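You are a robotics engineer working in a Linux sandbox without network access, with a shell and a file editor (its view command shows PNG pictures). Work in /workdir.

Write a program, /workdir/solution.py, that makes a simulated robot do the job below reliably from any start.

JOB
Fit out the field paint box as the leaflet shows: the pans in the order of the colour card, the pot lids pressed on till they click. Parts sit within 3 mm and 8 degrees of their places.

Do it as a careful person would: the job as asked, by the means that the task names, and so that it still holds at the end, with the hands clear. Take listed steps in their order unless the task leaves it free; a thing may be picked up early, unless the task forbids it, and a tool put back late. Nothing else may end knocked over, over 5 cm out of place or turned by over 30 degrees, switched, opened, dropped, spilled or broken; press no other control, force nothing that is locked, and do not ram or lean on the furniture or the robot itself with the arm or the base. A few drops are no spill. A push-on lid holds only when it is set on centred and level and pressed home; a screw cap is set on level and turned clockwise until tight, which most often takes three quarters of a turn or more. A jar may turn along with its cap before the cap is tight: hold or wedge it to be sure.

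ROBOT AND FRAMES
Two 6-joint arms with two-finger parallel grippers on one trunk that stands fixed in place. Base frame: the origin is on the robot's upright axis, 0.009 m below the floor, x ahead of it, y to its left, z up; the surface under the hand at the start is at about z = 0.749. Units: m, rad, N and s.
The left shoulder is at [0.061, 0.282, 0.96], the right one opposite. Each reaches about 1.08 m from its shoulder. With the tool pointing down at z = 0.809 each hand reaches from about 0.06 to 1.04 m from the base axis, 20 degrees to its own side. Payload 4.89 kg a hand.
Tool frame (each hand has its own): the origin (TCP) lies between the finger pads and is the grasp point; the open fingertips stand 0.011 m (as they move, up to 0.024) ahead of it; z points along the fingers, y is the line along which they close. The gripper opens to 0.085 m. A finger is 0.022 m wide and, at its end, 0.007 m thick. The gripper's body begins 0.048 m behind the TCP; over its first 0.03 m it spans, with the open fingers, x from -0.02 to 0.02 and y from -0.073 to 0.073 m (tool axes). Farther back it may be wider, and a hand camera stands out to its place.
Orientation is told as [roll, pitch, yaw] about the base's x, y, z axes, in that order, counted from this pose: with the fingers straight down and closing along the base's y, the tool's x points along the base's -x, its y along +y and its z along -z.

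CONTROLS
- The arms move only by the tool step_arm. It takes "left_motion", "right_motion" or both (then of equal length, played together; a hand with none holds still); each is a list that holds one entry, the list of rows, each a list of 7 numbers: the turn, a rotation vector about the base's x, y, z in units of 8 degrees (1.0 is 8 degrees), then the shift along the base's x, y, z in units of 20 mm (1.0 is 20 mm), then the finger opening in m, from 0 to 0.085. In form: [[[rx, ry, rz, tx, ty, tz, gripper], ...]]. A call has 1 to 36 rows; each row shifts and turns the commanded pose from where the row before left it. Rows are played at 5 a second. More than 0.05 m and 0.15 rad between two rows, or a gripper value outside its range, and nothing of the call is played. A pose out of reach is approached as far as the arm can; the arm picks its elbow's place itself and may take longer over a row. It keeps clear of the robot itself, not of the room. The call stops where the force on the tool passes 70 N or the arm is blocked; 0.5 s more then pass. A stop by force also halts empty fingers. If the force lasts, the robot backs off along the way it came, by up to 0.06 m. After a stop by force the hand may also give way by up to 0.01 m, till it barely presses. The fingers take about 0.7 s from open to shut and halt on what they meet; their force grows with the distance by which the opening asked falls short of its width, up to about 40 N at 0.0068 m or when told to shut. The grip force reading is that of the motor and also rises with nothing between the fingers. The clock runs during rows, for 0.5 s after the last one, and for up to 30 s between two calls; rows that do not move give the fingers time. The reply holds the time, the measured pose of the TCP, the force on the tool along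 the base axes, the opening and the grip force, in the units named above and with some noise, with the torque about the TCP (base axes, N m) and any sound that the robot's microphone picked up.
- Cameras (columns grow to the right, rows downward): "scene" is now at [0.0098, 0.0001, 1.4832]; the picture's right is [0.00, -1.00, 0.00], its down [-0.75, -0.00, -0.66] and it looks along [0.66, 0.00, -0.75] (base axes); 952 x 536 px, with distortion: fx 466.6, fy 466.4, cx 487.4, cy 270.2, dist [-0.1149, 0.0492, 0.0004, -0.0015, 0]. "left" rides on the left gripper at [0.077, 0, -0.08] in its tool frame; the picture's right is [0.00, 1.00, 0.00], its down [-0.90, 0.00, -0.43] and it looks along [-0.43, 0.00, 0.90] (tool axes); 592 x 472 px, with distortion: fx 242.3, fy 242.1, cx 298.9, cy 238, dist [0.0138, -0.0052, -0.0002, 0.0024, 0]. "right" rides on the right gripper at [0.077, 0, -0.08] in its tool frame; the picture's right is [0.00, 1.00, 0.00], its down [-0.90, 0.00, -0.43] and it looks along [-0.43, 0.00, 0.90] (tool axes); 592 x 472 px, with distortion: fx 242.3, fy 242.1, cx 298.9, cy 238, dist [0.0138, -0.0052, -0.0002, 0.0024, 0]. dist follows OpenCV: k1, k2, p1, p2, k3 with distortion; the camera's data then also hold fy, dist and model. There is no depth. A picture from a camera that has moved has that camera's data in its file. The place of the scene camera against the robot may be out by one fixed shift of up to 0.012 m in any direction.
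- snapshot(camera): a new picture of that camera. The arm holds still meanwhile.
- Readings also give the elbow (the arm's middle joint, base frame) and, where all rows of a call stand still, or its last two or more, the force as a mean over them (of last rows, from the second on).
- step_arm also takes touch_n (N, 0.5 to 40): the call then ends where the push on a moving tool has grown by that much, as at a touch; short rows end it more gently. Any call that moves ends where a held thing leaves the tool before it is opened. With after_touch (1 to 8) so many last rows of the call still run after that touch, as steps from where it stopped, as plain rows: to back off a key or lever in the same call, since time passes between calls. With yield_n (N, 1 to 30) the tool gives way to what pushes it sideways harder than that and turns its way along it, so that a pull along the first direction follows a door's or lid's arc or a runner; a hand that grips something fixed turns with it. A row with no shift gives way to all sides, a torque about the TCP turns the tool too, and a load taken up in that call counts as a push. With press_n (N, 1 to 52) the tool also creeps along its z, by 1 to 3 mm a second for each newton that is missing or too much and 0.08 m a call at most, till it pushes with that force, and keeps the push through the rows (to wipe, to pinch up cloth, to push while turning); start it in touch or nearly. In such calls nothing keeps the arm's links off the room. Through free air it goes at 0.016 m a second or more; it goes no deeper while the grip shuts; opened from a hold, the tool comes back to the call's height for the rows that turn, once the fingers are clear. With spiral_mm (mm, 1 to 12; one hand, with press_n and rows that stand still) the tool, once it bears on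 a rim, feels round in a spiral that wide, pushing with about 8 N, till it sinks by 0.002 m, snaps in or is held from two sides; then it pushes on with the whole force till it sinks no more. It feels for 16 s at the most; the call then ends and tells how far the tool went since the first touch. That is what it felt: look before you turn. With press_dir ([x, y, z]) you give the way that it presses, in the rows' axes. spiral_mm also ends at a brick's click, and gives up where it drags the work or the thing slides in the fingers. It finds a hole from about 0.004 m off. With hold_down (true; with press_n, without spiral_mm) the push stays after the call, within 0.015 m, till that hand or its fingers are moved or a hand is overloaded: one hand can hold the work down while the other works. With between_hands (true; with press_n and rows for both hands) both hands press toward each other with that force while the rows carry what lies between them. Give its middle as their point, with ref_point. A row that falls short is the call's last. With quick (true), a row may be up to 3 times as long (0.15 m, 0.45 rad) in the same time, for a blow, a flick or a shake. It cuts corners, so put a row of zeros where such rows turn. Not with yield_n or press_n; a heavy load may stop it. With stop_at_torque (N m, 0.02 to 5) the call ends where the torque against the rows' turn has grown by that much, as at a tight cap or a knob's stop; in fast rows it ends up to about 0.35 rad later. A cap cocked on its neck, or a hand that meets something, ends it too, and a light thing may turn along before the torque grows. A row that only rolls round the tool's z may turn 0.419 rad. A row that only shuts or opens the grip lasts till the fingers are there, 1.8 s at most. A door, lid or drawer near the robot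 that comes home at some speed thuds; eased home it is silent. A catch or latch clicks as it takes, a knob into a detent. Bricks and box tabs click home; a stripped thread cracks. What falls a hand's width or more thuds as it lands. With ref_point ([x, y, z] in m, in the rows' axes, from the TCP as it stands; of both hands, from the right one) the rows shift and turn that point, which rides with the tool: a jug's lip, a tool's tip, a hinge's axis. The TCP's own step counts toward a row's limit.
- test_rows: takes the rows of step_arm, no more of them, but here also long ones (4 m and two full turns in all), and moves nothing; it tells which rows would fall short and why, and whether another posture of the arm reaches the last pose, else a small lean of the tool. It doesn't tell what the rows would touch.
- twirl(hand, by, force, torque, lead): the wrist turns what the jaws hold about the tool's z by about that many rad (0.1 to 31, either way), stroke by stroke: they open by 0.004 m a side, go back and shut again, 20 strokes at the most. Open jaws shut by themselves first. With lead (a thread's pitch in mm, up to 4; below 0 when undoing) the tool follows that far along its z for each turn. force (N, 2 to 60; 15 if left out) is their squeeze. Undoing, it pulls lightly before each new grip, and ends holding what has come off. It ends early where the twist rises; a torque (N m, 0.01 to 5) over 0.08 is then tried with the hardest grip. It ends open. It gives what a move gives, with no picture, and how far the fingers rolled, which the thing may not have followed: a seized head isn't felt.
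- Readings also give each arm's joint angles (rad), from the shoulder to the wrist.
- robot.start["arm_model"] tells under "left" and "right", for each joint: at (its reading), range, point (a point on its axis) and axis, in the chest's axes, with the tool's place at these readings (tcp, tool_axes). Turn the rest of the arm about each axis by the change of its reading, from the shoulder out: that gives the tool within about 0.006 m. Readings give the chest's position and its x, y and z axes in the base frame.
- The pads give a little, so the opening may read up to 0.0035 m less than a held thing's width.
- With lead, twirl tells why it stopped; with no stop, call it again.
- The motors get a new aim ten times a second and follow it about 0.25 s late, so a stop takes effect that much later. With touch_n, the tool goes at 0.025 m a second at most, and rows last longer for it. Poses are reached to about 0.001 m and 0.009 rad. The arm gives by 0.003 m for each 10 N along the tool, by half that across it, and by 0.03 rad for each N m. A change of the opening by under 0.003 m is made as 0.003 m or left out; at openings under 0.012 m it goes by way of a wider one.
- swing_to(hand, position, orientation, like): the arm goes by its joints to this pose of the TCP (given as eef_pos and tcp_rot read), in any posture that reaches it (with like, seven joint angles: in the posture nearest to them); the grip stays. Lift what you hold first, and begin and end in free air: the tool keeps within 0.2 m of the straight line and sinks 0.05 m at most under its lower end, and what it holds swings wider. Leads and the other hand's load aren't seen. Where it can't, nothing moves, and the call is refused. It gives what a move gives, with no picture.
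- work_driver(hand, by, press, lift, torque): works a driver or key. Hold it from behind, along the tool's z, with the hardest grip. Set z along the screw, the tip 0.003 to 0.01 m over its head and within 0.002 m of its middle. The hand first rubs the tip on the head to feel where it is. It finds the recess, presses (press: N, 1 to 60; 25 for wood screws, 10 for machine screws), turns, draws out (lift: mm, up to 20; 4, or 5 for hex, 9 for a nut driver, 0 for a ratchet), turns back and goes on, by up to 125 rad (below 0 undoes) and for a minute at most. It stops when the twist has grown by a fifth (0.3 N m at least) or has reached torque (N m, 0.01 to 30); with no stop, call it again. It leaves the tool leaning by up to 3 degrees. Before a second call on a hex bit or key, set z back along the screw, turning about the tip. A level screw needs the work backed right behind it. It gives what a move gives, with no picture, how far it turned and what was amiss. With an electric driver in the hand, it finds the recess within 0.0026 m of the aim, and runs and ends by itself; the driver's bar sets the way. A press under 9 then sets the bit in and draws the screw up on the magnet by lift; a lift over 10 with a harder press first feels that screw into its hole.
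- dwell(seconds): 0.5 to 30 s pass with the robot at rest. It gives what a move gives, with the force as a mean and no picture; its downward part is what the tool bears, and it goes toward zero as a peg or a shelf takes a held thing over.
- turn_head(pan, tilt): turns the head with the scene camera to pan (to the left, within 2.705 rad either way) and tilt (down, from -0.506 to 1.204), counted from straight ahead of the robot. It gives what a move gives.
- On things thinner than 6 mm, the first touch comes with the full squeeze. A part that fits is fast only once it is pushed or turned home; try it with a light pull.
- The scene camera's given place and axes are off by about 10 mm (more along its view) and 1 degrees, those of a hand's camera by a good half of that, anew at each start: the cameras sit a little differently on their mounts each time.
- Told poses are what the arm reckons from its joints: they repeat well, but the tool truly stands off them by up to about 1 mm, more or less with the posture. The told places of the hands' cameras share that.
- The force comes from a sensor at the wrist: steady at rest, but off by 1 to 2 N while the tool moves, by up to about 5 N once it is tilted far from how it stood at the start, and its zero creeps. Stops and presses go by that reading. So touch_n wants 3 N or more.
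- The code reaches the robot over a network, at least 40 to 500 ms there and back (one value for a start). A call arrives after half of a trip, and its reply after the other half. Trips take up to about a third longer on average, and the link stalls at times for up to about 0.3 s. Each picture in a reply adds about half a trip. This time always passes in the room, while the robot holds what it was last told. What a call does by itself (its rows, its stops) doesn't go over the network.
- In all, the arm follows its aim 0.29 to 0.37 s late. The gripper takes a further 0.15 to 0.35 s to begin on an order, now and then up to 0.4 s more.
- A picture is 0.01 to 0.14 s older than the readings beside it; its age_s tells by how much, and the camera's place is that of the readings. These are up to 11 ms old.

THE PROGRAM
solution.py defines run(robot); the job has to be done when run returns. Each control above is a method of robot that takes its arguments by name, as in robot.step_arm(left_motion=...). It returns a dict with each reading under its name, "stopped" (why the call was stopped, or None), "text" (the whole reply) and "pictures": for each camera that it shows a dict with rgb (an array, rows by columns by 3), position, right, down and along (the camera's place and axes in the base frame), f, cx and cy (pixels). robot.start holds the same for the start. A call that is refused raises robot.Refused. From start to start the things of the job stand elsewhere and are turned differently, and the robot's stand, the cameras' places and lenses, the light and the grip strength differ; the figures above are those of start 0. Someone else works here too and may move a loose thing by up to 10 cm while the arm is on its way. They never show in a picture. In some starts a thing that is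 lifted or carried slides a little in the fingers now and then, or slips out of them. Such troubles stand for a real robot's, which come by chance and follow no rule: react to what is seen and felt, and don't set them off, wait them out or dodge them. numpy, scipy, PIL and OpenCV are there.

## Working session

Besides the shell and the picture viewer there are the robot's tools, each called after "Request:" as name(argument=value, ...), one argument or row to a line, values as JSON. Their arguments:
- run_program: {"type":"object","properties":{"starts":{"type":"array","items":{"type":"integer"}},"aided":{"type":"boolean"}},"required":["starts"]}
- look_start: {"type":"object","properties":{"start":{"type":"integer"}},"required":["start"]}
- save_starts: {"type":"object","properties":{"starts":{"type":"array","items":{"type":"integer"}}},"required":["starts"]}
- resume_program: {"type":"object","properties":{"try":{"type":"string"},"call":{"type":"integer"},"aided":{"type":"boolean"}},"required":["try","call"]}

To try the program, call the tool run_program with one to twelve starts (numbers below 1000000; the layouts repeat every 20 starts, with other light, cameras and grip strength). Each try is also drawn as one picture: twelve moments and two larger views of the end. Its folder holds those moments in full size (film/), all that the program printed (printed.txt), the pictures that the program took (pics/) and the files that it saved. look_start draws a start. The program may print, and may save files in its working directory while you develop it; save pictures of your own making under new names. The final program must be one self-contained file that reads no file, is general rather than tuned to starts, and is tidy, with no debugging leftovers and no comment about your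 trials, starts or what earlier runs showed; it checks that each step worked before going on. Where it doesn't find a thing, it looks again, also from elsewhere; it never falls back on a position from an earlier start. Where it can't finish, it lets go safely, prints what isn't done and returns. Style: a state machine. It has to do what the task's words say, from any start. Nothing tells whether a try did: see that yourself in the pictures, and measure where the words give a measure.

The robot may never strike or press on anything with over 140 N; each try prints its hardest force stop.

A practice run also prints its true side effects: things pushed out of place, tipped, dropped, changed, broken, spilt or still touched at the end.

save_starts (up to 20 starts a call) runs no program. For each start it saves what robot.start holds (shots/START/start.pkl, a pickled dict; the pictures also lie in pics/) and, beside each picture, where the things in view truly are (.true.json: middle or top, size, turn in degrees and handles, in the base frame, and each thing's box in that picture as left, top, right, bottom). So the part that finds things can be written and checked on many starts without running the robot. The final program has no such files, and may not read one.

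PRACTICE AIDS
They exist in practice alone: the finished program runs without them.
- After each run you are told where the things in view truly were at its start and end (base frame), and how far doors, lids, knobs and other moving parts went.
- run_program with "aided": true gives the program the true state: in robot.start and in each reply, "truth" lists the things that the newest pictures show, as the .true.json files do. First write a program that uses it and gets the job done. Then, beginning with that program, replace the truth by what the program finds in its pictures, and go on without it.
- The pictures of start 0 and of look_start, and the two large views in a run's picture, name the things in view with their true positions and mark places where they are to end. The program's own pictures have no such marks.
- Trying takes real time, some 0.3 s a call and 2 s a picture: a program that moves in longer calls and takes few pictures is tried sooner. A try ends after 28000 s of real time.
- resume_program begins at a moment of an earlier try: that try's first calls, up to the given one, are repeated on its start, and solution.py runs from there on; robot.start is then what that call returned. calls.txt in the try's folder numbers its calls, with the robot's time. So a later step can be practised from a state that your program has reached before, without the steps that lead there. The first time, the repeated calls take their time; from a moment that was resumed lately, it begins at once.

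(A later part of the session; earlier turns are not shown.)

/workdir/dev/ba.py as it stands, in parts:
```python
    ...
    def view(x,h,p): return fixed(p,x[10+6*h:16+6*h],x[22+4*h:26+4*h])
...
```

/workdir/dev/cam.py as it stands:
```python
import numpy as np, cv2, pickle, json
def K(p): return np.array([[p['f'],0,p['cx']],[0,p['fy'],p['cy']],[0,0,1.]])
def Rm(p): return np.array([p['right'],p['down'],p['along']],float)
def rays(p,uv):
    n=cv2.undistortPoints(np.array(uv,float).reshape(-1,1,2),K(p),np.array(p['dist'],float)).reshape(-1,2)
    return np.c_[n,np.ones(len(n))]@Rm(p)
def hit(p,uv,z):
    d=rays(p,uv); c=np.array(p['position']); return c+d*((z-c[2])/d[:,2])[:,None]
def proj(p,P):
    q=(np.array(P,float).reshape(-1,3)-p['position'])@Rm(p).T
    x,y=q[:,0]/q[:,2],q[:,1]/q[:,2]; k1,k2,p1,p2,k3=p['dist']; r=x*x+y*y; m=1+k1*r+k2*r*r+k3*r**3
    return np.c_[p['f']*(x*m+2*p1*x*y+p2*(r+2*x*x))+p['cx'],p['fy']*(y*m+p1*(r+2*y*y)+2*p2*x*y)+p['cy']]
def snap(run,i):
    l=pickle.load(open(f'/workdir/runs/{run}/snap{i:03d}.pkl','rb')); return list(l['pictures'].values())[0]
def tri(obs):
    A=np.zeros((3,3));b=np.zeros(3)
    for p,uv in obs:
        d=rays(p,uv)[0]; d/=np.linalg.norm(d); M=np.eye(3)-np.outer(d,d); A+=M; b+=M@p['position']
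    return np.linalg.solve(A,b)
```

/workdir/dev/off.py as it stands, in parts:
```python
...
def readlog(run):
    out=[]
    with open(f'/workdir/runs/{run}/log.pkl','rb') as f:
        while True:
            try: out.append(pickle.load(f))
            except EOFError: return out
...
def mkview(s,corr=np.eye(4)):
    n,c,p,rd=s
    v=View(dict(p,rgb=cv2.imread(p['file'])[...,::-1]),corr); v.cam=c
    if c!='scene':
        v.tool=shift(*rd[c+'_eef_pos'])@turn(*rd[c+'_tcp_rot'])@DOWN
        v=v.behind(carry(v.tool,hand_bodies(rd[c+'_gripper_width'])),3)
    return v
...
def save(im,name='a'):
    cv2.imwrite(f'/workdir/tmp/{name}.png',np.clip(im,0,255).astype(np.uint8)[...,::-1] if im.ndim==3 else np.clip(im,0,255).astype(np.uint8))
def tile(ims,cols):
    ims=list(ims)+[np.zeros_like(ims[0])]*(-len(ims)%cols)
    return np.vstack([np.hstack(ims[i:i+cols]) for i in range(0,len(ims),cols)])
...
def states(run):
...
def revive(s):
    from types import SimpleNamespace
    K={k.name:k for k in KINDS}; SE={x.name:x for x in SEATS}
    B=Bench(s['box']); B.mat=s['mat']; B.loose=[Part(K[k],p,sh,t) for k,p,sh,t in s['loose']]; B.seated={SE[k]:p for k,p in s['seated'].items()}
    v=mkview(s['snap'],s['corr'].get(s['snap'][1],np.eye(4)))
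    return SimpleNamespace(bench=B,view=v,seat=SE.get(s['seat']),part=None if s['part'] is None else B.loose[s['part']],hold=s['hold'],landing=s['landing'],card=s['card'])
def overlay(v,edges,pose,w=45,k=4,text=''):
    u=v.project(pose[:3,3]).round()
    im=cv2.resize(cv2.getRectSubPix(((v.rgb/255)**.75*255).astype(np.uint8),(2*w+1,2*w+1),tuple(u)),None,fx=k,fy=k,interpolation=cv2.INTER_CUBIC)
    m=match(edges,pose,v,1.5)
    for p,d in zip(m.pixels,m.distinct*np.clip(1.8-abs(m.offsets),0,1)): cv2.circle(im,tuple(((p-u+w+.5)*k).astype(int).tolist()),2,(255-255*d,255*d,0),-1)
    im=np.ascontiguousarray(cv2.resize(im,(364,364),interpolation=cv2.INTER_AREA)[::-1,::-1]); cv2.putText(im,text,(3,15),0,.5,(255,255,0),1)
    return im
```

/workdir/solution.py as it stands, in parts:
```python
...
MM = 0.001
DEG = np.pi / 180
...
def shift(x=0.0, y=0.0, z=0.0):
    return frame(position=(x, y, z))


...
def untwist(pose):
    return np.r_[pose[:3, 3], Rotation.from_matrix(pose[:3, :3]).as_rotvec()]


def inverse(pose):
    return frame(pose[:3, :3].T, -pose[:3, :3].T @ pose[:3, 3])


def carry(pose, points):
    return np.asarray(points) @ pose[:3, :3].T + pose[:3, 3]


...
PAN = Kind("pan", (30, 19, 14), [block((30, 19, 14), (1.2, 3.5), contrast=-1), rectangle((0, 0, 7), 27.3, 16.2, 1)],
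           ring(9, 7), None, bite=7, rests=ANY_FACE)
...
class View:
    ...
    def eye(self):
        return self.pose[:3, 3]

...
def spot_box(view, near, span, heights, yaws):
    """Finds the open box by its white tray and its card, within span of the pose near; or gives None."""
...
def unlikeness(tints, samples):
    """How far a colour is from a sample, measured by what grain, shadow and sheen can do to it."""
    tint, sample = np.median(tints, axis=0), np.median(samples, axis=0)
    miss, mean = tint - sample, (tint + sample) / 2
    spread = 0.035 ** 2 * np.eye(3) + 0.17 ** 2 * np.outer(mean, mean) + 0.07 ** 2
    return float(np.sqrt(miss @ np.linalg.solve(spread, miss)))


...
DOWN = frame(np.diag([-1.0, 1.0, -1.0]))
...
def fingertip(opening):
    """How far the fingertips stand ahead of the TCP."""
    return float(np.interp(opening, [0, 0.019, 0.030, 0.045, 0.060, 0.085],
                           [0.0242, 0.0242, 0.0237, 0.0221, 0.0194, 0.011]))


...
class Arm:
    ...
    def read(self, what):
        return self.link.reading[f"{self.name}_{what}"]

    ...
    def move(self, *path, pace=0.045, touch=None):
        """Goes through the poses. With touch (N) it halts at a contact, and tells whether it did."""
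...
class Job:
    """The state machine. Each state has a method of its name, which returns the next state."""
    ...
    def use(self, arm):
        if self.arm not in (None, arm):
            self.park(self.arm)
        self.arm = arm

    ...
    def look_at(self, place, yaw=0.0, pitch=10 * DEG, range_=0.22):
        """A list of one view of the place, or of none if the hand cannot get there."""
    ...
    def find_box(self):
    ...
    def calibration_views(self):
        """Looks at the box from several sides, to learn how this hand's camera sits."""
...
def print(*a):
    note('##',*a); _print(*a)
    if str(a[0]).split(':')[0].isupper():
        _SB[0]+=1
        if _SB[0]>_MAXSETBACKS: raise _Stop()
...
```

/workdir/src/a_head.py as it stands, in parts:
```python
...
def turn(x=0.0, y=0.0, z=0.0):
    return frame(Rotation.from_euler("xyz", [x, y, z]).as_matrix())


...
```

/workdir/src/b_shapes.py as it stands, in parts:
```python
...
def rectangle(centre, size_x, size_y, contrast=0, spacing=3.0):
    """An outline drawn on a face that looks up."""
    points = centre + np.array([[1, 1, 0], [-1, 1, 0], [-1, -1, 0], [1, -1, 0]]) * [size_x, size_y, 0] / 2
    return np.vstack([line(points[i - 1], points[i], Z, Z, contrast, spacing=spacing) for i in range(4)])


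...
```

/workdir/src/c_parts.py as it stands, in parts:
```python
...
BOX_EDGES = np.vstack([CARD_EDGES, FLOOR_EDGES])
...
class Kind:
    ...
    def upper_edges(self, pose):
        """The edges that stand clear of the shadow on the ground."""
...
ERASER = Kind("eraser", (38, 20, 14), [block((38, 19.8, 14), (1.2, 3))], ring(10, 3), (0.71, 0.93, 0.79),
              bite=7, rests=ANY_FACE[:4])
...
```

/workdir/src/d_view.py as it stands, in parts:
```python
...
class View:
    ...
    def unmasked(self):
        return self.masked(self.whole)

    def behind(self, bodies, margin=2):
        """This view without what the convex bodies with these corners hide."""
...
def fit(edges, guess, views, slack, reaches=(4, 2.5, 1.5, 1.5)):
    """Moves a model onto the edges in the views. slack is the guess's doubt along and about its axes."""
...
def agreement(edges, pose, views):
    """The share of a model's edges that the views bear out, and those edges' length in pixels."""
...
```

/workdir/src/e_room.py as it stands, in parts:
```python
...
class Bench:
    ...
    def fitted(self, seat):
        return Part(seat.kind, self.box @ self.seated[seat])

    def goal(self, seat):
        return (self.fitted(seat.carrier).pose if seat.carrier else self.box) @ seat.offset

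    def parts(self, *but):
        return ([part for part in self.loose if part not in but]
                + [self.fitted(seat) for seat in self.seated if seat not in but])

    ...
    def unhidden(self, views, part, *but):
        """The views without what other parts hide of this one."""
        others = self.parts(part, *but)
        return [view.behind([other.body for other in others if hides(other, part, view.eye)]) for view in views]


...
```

View /workdir/tmp/a.png

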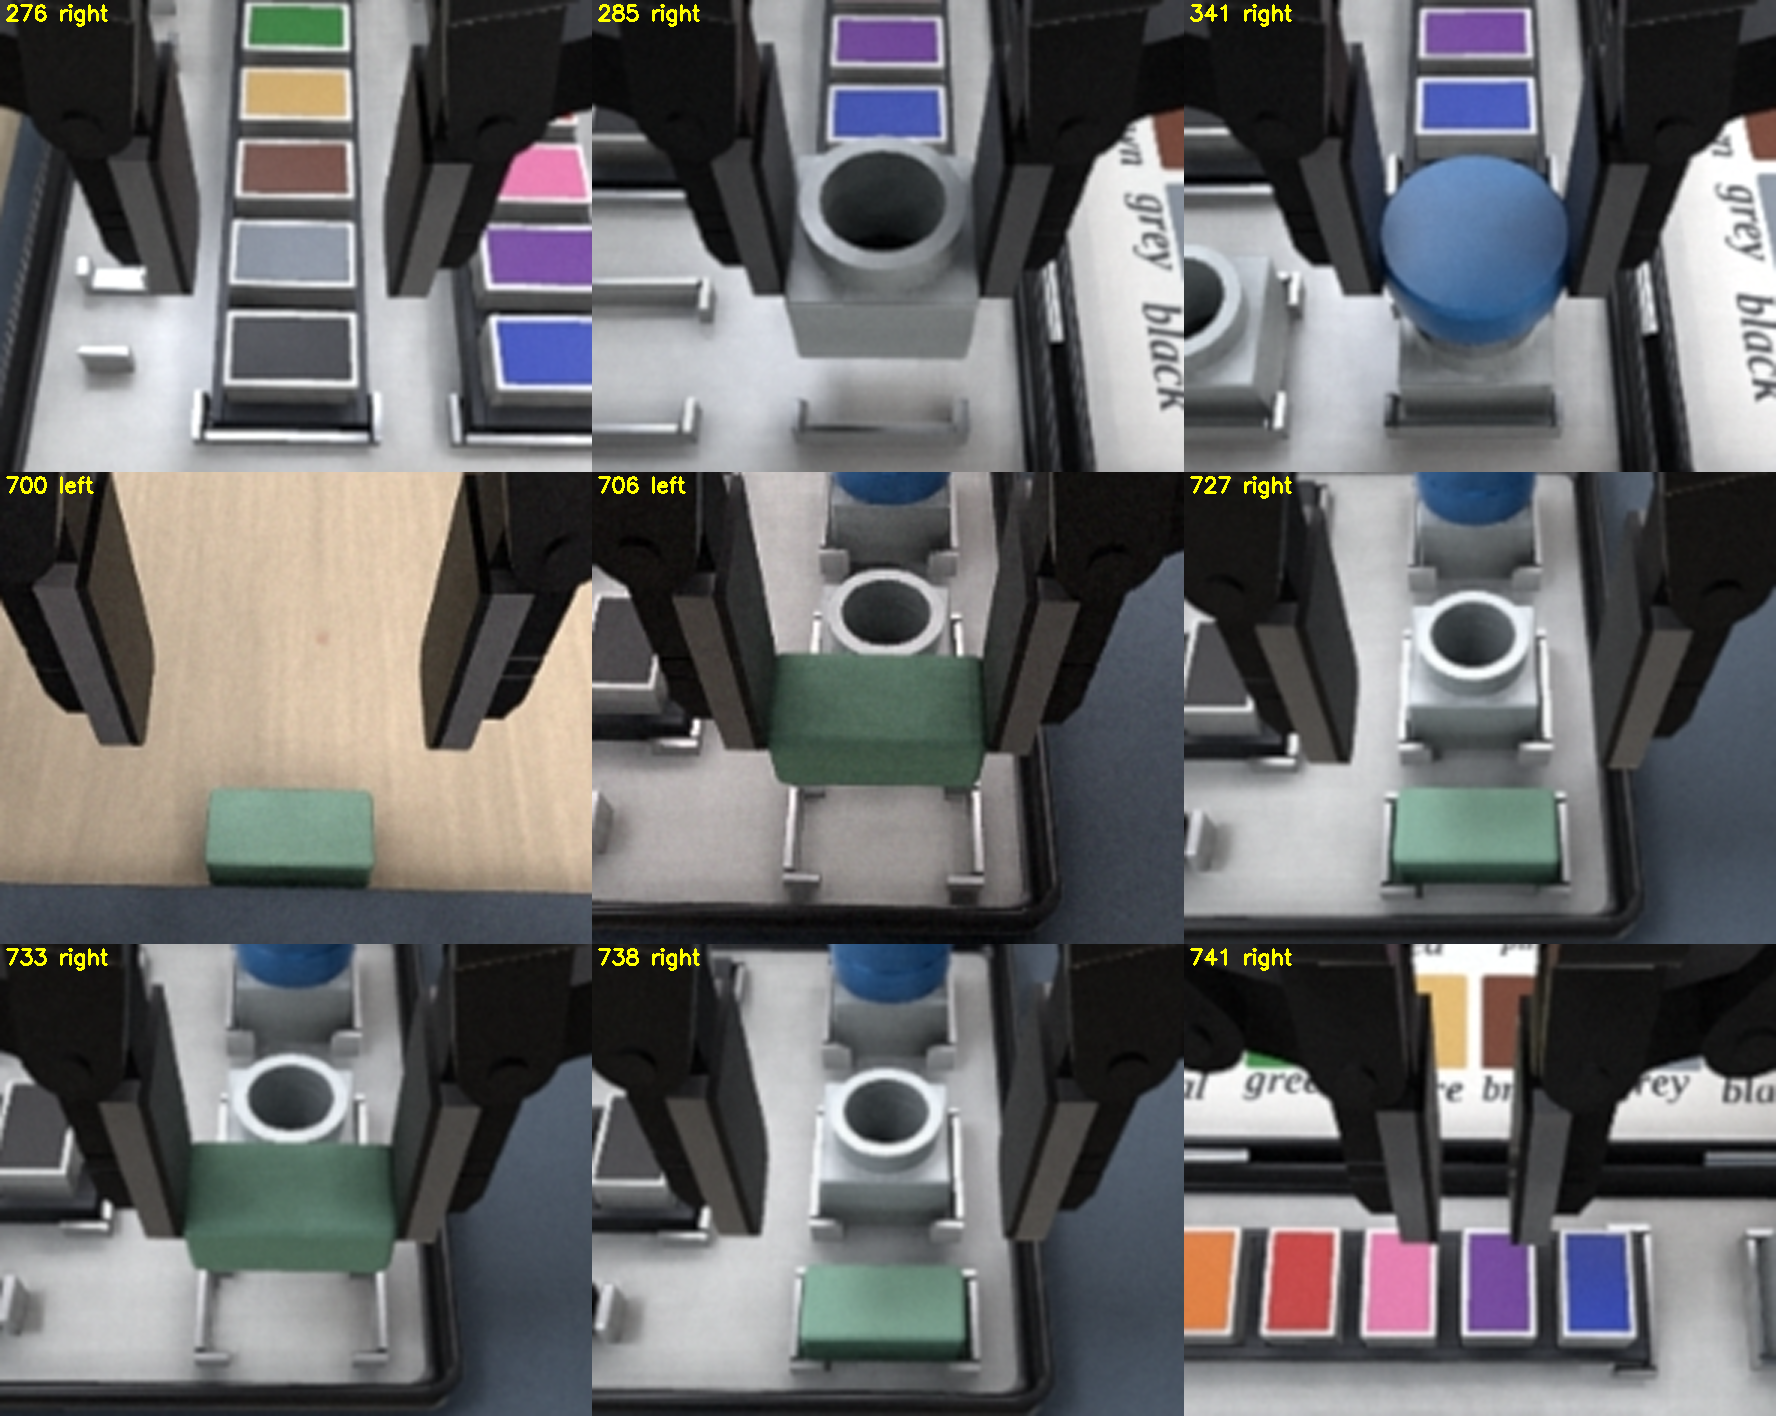

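```bash
cd /workdir/dev && cat > t11.py <<'E'
from off import *
ims=[]
for run,ns in (('013_start2',(729,735)),('013_start8',(700,706,733,738))):
    S=states(run)
    for n in ns:
        r=revive(S[n])
        pose=r.view.tool@r.hold if r.hold is not None else r.part.pose if n!=738 else r.bench.goal(r.seat)
        ims.append(cv2.resize(overlay(r.view.unmasked(),ERASER.edges,pose,w=45,k=6,text=f'{n}'),None,fx=1.5,fy=1.5))
save(tile(ims,3))
E
python3 t11.py; cat dims3.py; cat dims.py
```

```text
from dims import *
exec(open('/workdir/src/f_arm.py').read())
def RV2(run,i,h=0):
    l=pickle.load(open(f'/workdir/runs/{run}/snap{i:03d}.pkl','rb')); r=l['read']; n=['right','left'][h]
    v=View(l['pictures'][n],twist(x[10+6*h:16+6*h])); T=shift(*r[n+'_eef_pos'])@turn(*r[n+'_tcp_rot'])@DOWN
    for b in hand_bodies(r[n+'_gripper_width']): v.paint(v.clear,carry(T,b),0,3)
    return v
V=[RV2('006_start0',i) for i in [0]+list(range(8,17))]+[RV2('005_start0',i) for i in range(11,23)]+[RV2('004_start0',i) for i in range(10,15)]
def make(d):
    a,b=d[0]/2,d[1]/2
    e=[line((s*a,-110,0),(s*a,110,0),-s*X,-s*X,spacing=10) for s in (1,-1)]+[line((-60,s*b,0),(60,s*b,0),-s*Y,-s*Y,spacing=10) for s in (1,-1)]
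    c=np.vstack([rectangle([(j-.5)*d[5],(i-2.5)*d[6],0],35.3,32.7,1,7) for i in range(6) for j in range(2)])
    c[:,:3]=carry(shift(*d[2:5]*MM)@turn(z=d[7]*1e-3),c[:,:3])
    return np.vstack(e+[c])
C=twist(np.r_[x[:3],0,0,x[5]])
p=dimfit('box',make,[151,252,167.4,1,-2,54.64,37.22,0],C@shift(-.1674,-.001,.002),V)
print((inverse(C)@p)[:3,3]*1000)
import sys; sys.path.insert(0,'/workdir/dev')
from cam import snap; import pickle
for f in 'a_head b_shapes d_view'.split(): exec(open(f'/workdir/src/{f}.py').read())
np.set_printoptions(suppress=True,linewidth=160,precision=2)
x=pickle.load(open('/workdir/tmp/ba0.pkl','rb'))
def RV(run,i,h=0):
    v=View(snap(run,i),twist(x[10+6*h:16+6*h])); v.clear[265:]=0; return v
def dimfit(name,make,d,pose,views,fixed=()):
    d=np.array(d,float)
    for reach in (10,6,4,2.5,1.5,1.5,1.5):
        e=make(d)
        if reach>5: pose=fit(e,pose,views,[.01,.01,.002,.02,.02,.3],(reach,reach,reach)); continue
        dE=[(make(d+k*1e-3)[:,POINT]-e[:,POINT])/1e-3 for k in np.eye(len(d))]
        ms=[match(e,pose,v,reach) for v in views]
        idx=[[np.argmin(abs(e[:,POINT]-p).sum(1)) for p in m.points] for m in ms]
        def f(y):
            P=e[:,POINT]+np.tensordot(y[6:6+len(d)],dE,1); r=[]
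            off=y[6+len(d):].reshape(-1,3)
            for v,m,i,o in zip(views,ms,idx,off):
                m.points=P[i]; r.append(m.misses(v,shift(*o*MM)@pose@twist(y[:6]*1e-3)))
            return np.concatenate(r+[y[:6+len(d)]*0.01,off.ravel()*3])
        r=least_squares(f,np.zeros(6+len(d)+3*len(views)),loss='soft_l1',f_scale=0.4,diff_step=None)
        pose=pose@twist(r.x[:6]*1e-3); d=d+r.x[6:6+len(d)]
    print(name,d,pose[:3,3]*1000,Rotation.from_matrix(pose[:3,:3]).as_euler('xyz',degrees=True),[round(agreement(make(d),pose,[v])[0],2) for v in views],[round(v.grain,2) for v in views[:1]])
    return pose
if __name__=='__main__':
    G=lambda j:[RV('008_start0',4*j+i,int(j==5)) for i in range(4)]
    dimfit('rail',lambda d:np.vstack([block(d[:3])]+[rectangle([(i-2.5)*d[3],0,d[2]/2],d[4],d[5],1) for i in range(6)]),[160,37,8,26,20.2,31.2],shift(.742,-.305,.762)@turn(z=89*DEG),G(0)+[RV('005_start0',6)])
    dimfit('pot',lambda d:np.vstack([block([d[0],d[0],d[1]],(0,0,d[1]/2-14)),circle(d[2],d[4]),circle(d[3],d[4],contrast=1)]),[32,20,26,20,14],shift(.81,-.319,.772)@turn(z=55*DEG),G(1)+[RV('005_start0',7)])
    v=RV('005_start0',8); ends=v.cast([(591-(163+(1367-1040)/2),471-(155+10/2)),(591-(163+(1387-1040)/2),471-(155+322/2))],.7635); print(ends)
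    dimfit('brush',lambda d:laid_along_x(np.vstack([barrel(d[0],-58,-10,12),barrel(d[1],10,58,12),barrel(d[5],-7,7,12),circle(9,d[2]),circle(9,-d[3],-Z),circle(11,d[4]/2),circle(11,-d[4]/2,-Z)])),[11,11,60,60,16,11],shift(*ends.mean(0))@turn(z=np.arctan2(*(ends[0]-ends[1])[1::-1])),G(2)+[v]+G(3))
    dimfit('pan',lambda d:np.vstack([block(d[:3]),rectangle([0,0,d[2]/2+d[5]],d[3],d[4],1)]),[30,19,14,27.6,16.6,0],shift(.594,-.293,.765)@turn(z=1*DEG),G(3)+[v])
    p=G(4)[1].cast([G(4)[1].project(np.array((0.687,0.2,0.765)))-[11,-21]],.769)[0]
    dimfit('lid',lambda d:np.vstack([circle(d[0],d[1]/2),circle(d[2],-d[1]/2,-Z),barrel(d[3],-5,5)]),[31,11,31,31],shift(*p-[0,0,.0055]),G(4))
    v=RV('005_start0',23,1); p=v.cast([(591-(163+(1308-1040)/2),471-(155+(538-380)/2))],.770)[0]
    dimfit('eraser',lambda d:block(d),[40,20,12],shift(*p-[0,0,.006])@turn(z=-66*DEG),G(5)+[v,RV('005_start0',24,1)])
```

View /workdir/tmp/a.png

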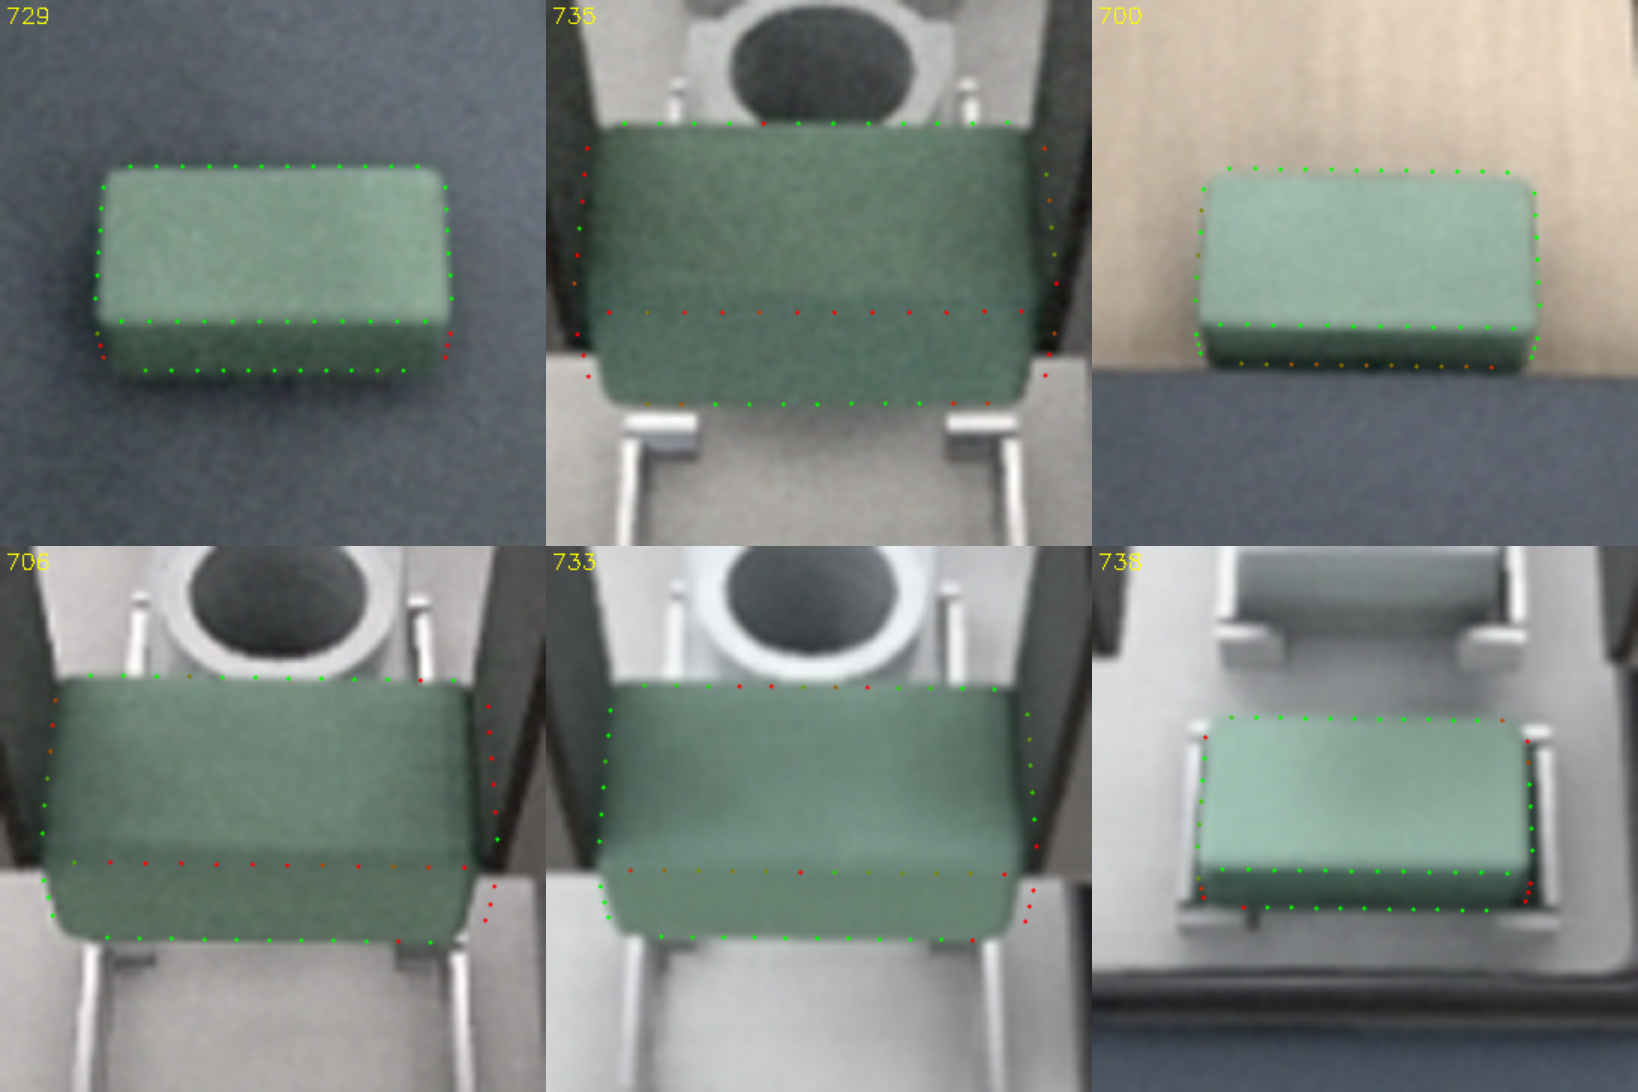

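```bash
cd /workdir && cat > dev/x3.py <<'E'

def note(*a): pass
def run(robot):
    j=Job(robot); j.find_box(); j.use(j.arms[0]); j.calibration_views(); a=j.arm; B=j.bench
    a.opening=0.0
    T=B.box@shift(0,0.160,0.001+fingertip(0))@DOWN
    a.move(shift(z=0.06)@T); a.move(T,pace=0.005,touch=6)
    for f in (4,8,15):
        hit=a.move(a.aim@shift(y=-0.03 if f==4 else -0.008),pace=0.002,touch=f)
        print(f,hit,carry(inverse(B.box),a.pose[:3,3])*1000,a.read('contact_force'))
    a.move(a.aim@shift(y=0.01),shift(z=0.06)@T)
    v=j.look_at(carry(B.box,70*MM*X),0,0,0.27)
    b=spot_box(v[0],B.box,0.06,[0],np.arange(-10,11,2)*DEG); print(untwist(inverse(B.box)@b)*1000)
E
cat src/[a-z]_*.py dev/x3.py > solution.py; cd dev; cat > t12.py <<'E'
from off import *
for run in ('013_start2','013_start8','011_start8'):
    try: S=states(run)
    except Exception as e: print(run,e); continue
    s=next(s for s in S.values() if 'pick' in s['stack']); r=revive(s)
    pans=[p for p in r.bench.loose if p.kind is PAN]
    C=np.array([[unlikeness(p.tints,c) for p in pans] for c in r.card]); i,j=linear_sum_assignment(C**2); C=C[:,j]
    print(np.diag(C)); print((C+np.eye(12)*99).min(1))
E
python3 t12.py
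```

```text
[1.8  0.66 2.87 2.07 0.63 1.43 0.95 1.17 0.73 0.64 0.38 0.61]
[6.93 6.4  6.45 6.46 7.09 8.49 9.4  6.53 5.1  4.17 3.93 4.18]
[0.86 1.79 0.94 1.07 1.52 0.3  2.04 0.71 4.96 1.89 1.08 1.62]
[8.36 7.73 6.93 6.32 7.3  7.88 8.86 6.52 5.75 4.77 5.77 3.57]
011_start8 [Errno 2] No such file or directory: '/workdir/runs/011_start8/states.pkl'
```

Request:
run_program(
  starts=[8],
)

```text
start 8: the program ran to its end; ended at 40 s after 27 calls; force stops 0; side effects: none; picture: runs/014_start8/film.png
truly, at the start (base frame, m): pan rail middle [0.749, 0.268, 0.755], turned 75.0 degrees; pan rail middle [0.683, -0.368, 0.755], turned 134.0 degrees; yellow watercolour pan middle [0.376, -0.205, 0.749], turned 107.0 degrees; orange watercolour pan middle [0.459, 0.332, 0.758], turned 33.0 degrees; red watercolour pan middle [0.433, -0.375, 0.758], turned -164.0 degrees; pink watercolour pan middle [0.548, 0.36, 0.758], turned -153.0 degrees; purple watercolour pan middle [0.466, 0.259, 0.758], turned -110.0 degrees; blue watercolour pan middle [0.556, -0.229, 0.758], turned 46.0 degrees; teal watercolour pan middle [0.4, 0.163, 0.749], turned -37.0 degrees; green watercolour pan middle [0.531, -0.292, 0.758], turned -95.0 degrees; beige watercolour pan middle [0.392, 0.073, 0.749], turned -172.0 degrees; brown watercolour pan middle [0.397, -0.112, 0.749], turned 120.0 degrees; grey watercolour pan middle [0.439, -0.31, 0.758], turned 4.0 degrees; black watercolour pan middle [0.385, -0.008, 0.749], turned 93.0 degrees; water pot middle [0.621, 0.2, 0.765], turned -99.0 degrees; water pot middle [0.674, -0.227, 0.765], turned -157.0 degrees
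truly, at the end (base frame, m): pan rail middle [0.749, 0.268, 0.755], turned 75.0 degrees; pan rail middle [0.683, -0.368, 0.755], turned 134.0 degrees; yellow watercolour pan middle [0.376, -0.205, 0.749], turned 107.0 degrees; orange watercolour pan middle [0.459, 0.332, 0.758], turned 33.0 degrees; red watercolour pan middle [0.433, -0.375, 0.758], turned -164.0 degrees; pink watercolour pan middle [0.548, 0.36, 0.758], turned -153.0 degrees; purple watercolour pan middle [0.466, 0.259, 0.758], turned -110.0 degrees; blue watercolour pan middle [0.556, -0.229, 0.758], turned 46.0 degrees; teal watercolour pan middle [0.4, 0.163, 0.749], turned -37.0 degrees; green watercolour pan middle [0.531, -0.292, 0.758], turned -95.0 degrees; beige watercolour pan middle [0.392, 0.073, 0.749], turned -172.0 degrees; brown watercolour pan middle [0.397, -0.112, 0.749], turned 120.0 degrees; grey watercolour pan middle [0.439, -0.31, 0.758], turned 4.0 degrees; black watercolour pan middle [0.385, -0.008, 0.749], turned 93.0 degrees; water pot middle [0.621, 0.2, 0.765], turned -99.0 degrees; water pot middle [0.674, -0.227, 0.765], turned -157.0 degrees
4 True [ -0.33723726 145.68558032  24.95685179] [0.7, 0.5, 0.0]
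8 True [ -0.31687402 145.18599515  25.05685179] [-0.4, 0.3, -0.2]
15 False [ -0.82487877 140.46138605  27.15685179] [-1.4, 8.6, 6.1]
[ 0.81047889 -5.14649942 -0.0894227   2.62428331  1.32577417 12.88034939]
```

```bash
cd /workdir/dev && export OMP_NUM_THREADS=1 && cat > t13.py <<'E'
from off import *
for run in ('013_start2','013_start8'):
    S=states(run)
    print(readlog(run)[349 if '8' in run else 658][2]['heard'].__repr__())
    for n,s in S.items():
        if 'insert' not in s['stack']: continue
        r=revive(s); B=r.bench; seat=r.seat; r.part.pose=r.view.tool@r.hold
        view=r.view.behind([r.part.body]); bare=[view.behind([p.body for p in B.parts()])]
        g=B.goal(seat); out=[]
        for reaches in ((4,2.5,1.5,1.5),(2,1.5,1.5)):
            base=fit(BOX_EDGES,B.box,bare,(MM,MM,.3*MM,.05*DEG,.05*DEG,.3*DEG),reaches)
            out+=[(base@inverse(B.box)@g-g)[:2,3]*1000,np.round(agreement(BOX_EDGES,base,bare),2)]
        if seat.carrier:
            c=B.fitted(seat.carrier); V=B.unhidden([view],c,seat.carrier); e=c.kind.upper_edges(c.pose)
            for guess in (c.pose,base@B.seated[seat.carrier]):
                p=fit(e,guess,V,(.4*MM,.4*MM,.1*MM,.05*DEG,.05*DEG,.3*DEG),(2,1.5,1.5))
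                out+=[(p@seat.offset-g)[:2,3]*1000]
            out+=[np.round(agreement(e,p,V),2)]
        print(n,r.view.cam[0],seat.name[:8],*out)
    # mat
    ME=rectangle((0,0,0),360,820,1,10)
    s=next(s for s in S.values() if 'pick' in s['stack'])
    for h in ('left','right'):
        V=[mkview(q['snap'],s['corr'][h]) for n,q in S.items() if n<s['n'] and q['snap'][1]==h]
        for d in (np.eye(4),shift(.012,-.015)@turn(z=DEG)):
            p=fit(ME,s['mat']@d,V,(20*MM,20*MM,.01*MM,.001*DEG,.001*DEG,2*DEG),(24,12,6,3,1.5))
            print(h,untwist(inverse(s['mat'])@p)*1000,agreement(ME,p,V),agreement(ME,s['mat'],V))
S=states('013_start8')
for n in list(S)[-3:]:
    r=revive(S[n]); b=spot_box(r.view,r.bench.box@shift(.02,.03),0.12,[0],np.arange(-10,11,2)*DEG); print(n,None if b is None else untwist(inverse(r.bench.box)@b)*1000)
E
python3 t13.py
```

```text
'snap'
81 l far rail [-0.09 -0.01] [   1. 2877.] [-0.09 -0.01] [   1. 2877.]
96 r near rai [ 0.25 -0.28] [   1.   1666.33] [ 0.26 -0.28] [   1.   1666.34]
110 r pan 1 of [ 0.36 -0.01] [   0.98 2289.04] [ 0.36 -0.01] [   0.98 2289.09] [ 0.2  -0.11] [ 0.23 -0.11] [   0.95 1470.55]
125 l pan 2 of [-0.33  0.15] [   0.99 2708.81] [-0.33  0.15] [   0.99 2708.82] [-0.42 -0.02] [-0.45 -0.01] [   0.95 1507.43]
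140 r pan 3 of [ 0.19 -0.22] [   0.97 2749.97] [ 0.19 -0.22] [   0.97 2749.94] [ 0.13 -0.37] [ 0.16 -0.38] [   0.93 1154.9 ]
155 l pan 4 of [0.02 0.04] [   0.99 2971.3 ] [0.02 0.04] [   0.99 2971.28] [-0.   -0.03] [-0.01 -0.07] [  0.99 710.83]
169 l pan 5 of [-0.09 -0.03] [   0.99 3042.12] [-0.09 -0.03] [   0.99 3042.09] [-0.08  0.08] [-0.09  0.04] [  0.97 469.31]
203 r pan 6 of [ 0.35 -0.08] [   0.96 2471.95] [ 0.35 -0.08] [   0.96 2471.89] [ 0.41 -0.21] [ 0.48 -0.18] [  0.7  212.75]
218 l pan 7 of [-0.21 -0.09] [   1.   1312.06] [-0.21 -0.09] [   1.   1312.04] [0.03 0.16] [0.02 0.16] [   0.93 1550.64]
546 r pan 8 of [ 0.06 -0.11] [   0.99 1516.64] [ 0.07 -0.1 ] [   0.99 1516.58] [0.18 0.02] [0.19 0.01] [   0.93 1466.99]
561 l pan 9 of [-0.07 -0.18] [   1.   1834.58] [-0.07 -0.18] [   1.   1834.62] [ 0.03 -0.02] [ 0.02 -0.03] [   0.84 1233.62]
576 r pan 10 o [ 0.16 -0.49] [   1.   1941.76] [ 0.15 -0.49] [   1.   1941.78] [ 0.23 -0.25] [ 0.28 -0.29] [  0.78 872.94]
590 r pan 11 o [ 0.27 -0.14] [   0.99 2005.19] [ 0.27 -0.14] [   0.99 2005.21] [0.34 0.05] [0.38 0.01] [  0.68 574.19]
605 l pan 12 o [-0.03  0.05] [   0.99 1923.05] [-0.02  0.05] [   0.99 1907.34] [0.14 0.15] [0.16 0.19] [  0.66 296.16]
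620 r far pot [ 0.13 -0.28] [   0.94 1158.88] [ 0.13 -0.27] [   0.94 1158.85]
635 l near pot [-0.04 -0.01] [   0.99 1445.84] [-0.04 -0.01] [   0.99 1445.84]
650 r lid of t [ 0.23 -0.36] [   0.95 1101.15] [ 0.24 -0.36] [   0.94 1101.12] [ 0.22 -0.28] [ 0.44 -0.35] [ 0.67 67.13]
683 l lid of t [ 0.1  -0.12] [   0.99 1213.2 ] [ 0.1  -0.12] [   0.99 1213.19] [0.03 0.36] [0.07 0.29] [ 0.83 69.77]
688 l lid of t [0.1  0.01] [   0.98 1182.18] [0.1  0.01] [   0.98 1182.18] [0.1  0.34] [0.13 0.31] [  0.61 130.54]
693 l lid of t [0.01 0.1 ] [   0.98 1185.24] [0.01 0.1 ] [   0.98 1185.23] [0.16 0.24] [0.15 0.27] [  0.59 130.57]
720 r brush [ 0.53 -0.46] [  1.   696.89] [ 0.53 -0.46] [  1.   696.87]
735 l eraser [ 0.42 -0.1 ] [  0.83 348.37] [ 0.42 -0.1 ] [  0.83 348.37]
741 l eraser [ 0.25 -0.24] [  0.77 357.24] [ 0.24 -0.23] [  0.77 357.24]
747 l eraser [0.48 0.08] [  0.83 377.41] [0.48 0.08] [  0.83 377.41]
left [-0.08 -0.42 -0.   -0.    0.    0.99] (0.7418145811358308, 6567.359746508155) (0.7425845428727715, 6541.554310270918)
left [10.51  0.21  0.    0.   -0.   41.94] (0.27743139759803886, 6479.839155993567) (0.7425845428727715, 6541.554310270918)
right [ 0.18  0.19 -0.    0.    0.   -0.67] (0.6729910402231323, 6216.875378499216) (0.6673332790016263, 6242.332850214106)
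right [ 0.17  0.19 -0.    0.    0.   -0.63] (0.6698717482638666, 6224.0115381470805) (0.6673332790016263, 6242.332850214106)
'snap'
80 l far rail [-0.11 -0.87] [   1.   2806.56] [-0.11 -0.87] [   1.   2806.47]
95 r near rai [-0.01  0.29] [   0.99 1945.29] [-0.01  0.29] [   0.99 1945.28]
109 r pan 1 of [-0.27 -0.05] [   0.98 2347.34] [-0.27 -0.05] [   0.98 2347.31] [-0.16  0.26] [-0.19  0.28] [   0.95 1431.6 ]
124 l pan 2 of [-0.17 -0.85] [   0.99 2603.16] [-0.17 -0.85] [   0.99 2603.21] [-0.12 -0.9 ] [-0.13 -0.94] [   0.94 1485.77]
139 r pan 3 of [-0.09  0.29] [   0.99 2750.76] [-0.09  0.29] [   0.99 2750.74] [-0.    0.19] [-0.01  0.19] [   0.93 1051.48]
154 l pan 4 of [-0.44 -0.86] [   0.99 2885.67] [-0.44 -0.86] [   0.99 2885.69] [-0.25  0.09] [-0.37 -1.38] [  0.96 721.2 ]
168 l pan 5 of [-0.5  -0.55] [   1.   2619.07] [-0.51 -0.61] [   1.  2600.9] [-0.41 -1.  ] [-0.47 -1.05] [  0.9  452.04]
183 r pan 6 of [-0.03  0.07] [   0.99 2183.76] [-0.03  0.07] [   0.99 2183.76] [ 0.04 -0.22] [ 0.05 -0.25] [  0.68 199.47]
198 l pan 7 of [-0.01 -0.92] [   1.   1353.61] [-0.01 -0.92] [   1.  1353.6] [ 0.13 -0.56] [ 0.15 -0.62] [   0.96 1411.93]
213 r pan 8 of [-0.08  0.31] [   0.98 1654.36] [-0.08  0.3 ] [   0.98 1654.38] [0.04 0.56] [0.01 0.59] [   0.96 1400.74]
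228 l pan 9 of [-0.04 -0.68] [   1.   1847.34] [-0.04 -0.68] [   1.   1847.37] [ 0.06 -0.88] [ 0.08 -0.92] [   0.93 1088.95]
243 r pan 10 o [0.1  0.26] [   1.   2111.84] [0.1  0.26] [   0.99 2111.84] [ 0.1  -0.28] [ 0.11 -0.29] [  0.92 666.56]
257 r pan 11 o [0.18 0.14] [   1.  2333.5] [0.18 0.14] [   1.   2333.48] [ 0.21 -0.3 ] [ 0.22 -0.38] [  0.86 424.6 ]
271 r pan 12 o [0.02 0.14] [   1.   2076.84] [0.02 0.14] [   1.   2076.86] [ 0.22 -0.03] [ 0.25 -0.15] [  0.68 191.1 ]
285 r far pot [0.19 0.32] [  0.99 937.96] [0.19 0.32] [  0.99 937.98]
311 r far pot [0.12 0.05] [  1.  940.1] [0.12 0.05] [  1.   940.08]
326 l near pot [-0.22 -0.49] [   1.   1306.73] [-0.22 -0.49] [   1.   1306.72]
341 r lid of t [0.05 0.08] [  0.99 911.53] [0.05 0.09] [  0.99 911.53] [0.06 0.13] [0.07 0.14] [ 0.59 53.91]
661 l lid of t [ 0.29 -0.43] [   0.98 1036.02] [ 0.3  -0.43] [   0.98 1035.99] [-0.04 -0.03] [ 0.08 -0.9 ] [ 0.77 63.62]
666 l lid of t [ 0.18 -0.77] [   1.   1018.35] [ 0.18 -0.77] [   1.   1018.35] [ 0.02 -0.39] [ 0.12 -1.24] [  0.45 120.44]
690 r brush [1.02 0.77] [  0.94 822.58] [1.04 0.77] [  0.94 822.54]
706 l eraser [ 0.21 -0.73] [  1.   101.37] [ 0.21 -0.74] [  1.   101.37]
733 r eraser [ 0.43 -0.24] [ 1.   96.06] [ 0.43 -0.25] [ 1.   96.06]
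left [ 0.38 -1.41 -0.   -0.    0.    1.43] (0.6656611921339914, 6061.680020088002) (0.5482196935873299, 6061.001983977262)
left [ 4.98  0.38 -0.   -0.   -0.   16.41] (0.41318222150637646, 6023.9856500052865) (0.5482196935873299, 6061.001983977262)
right [ 0.38  0.05 -0.    0.    0.   -0.66] (0.638589482015633, 5670.397991008895) (0.6139209214566085, 5684.980711718841)
right [  7.13  -1.65  -0.     0.    -0.   -24.46] (0.2508176011335839, 5646.255789333155) (0.6139209214566085, 5684.980711718841)
741 None
744 None
747 None
```

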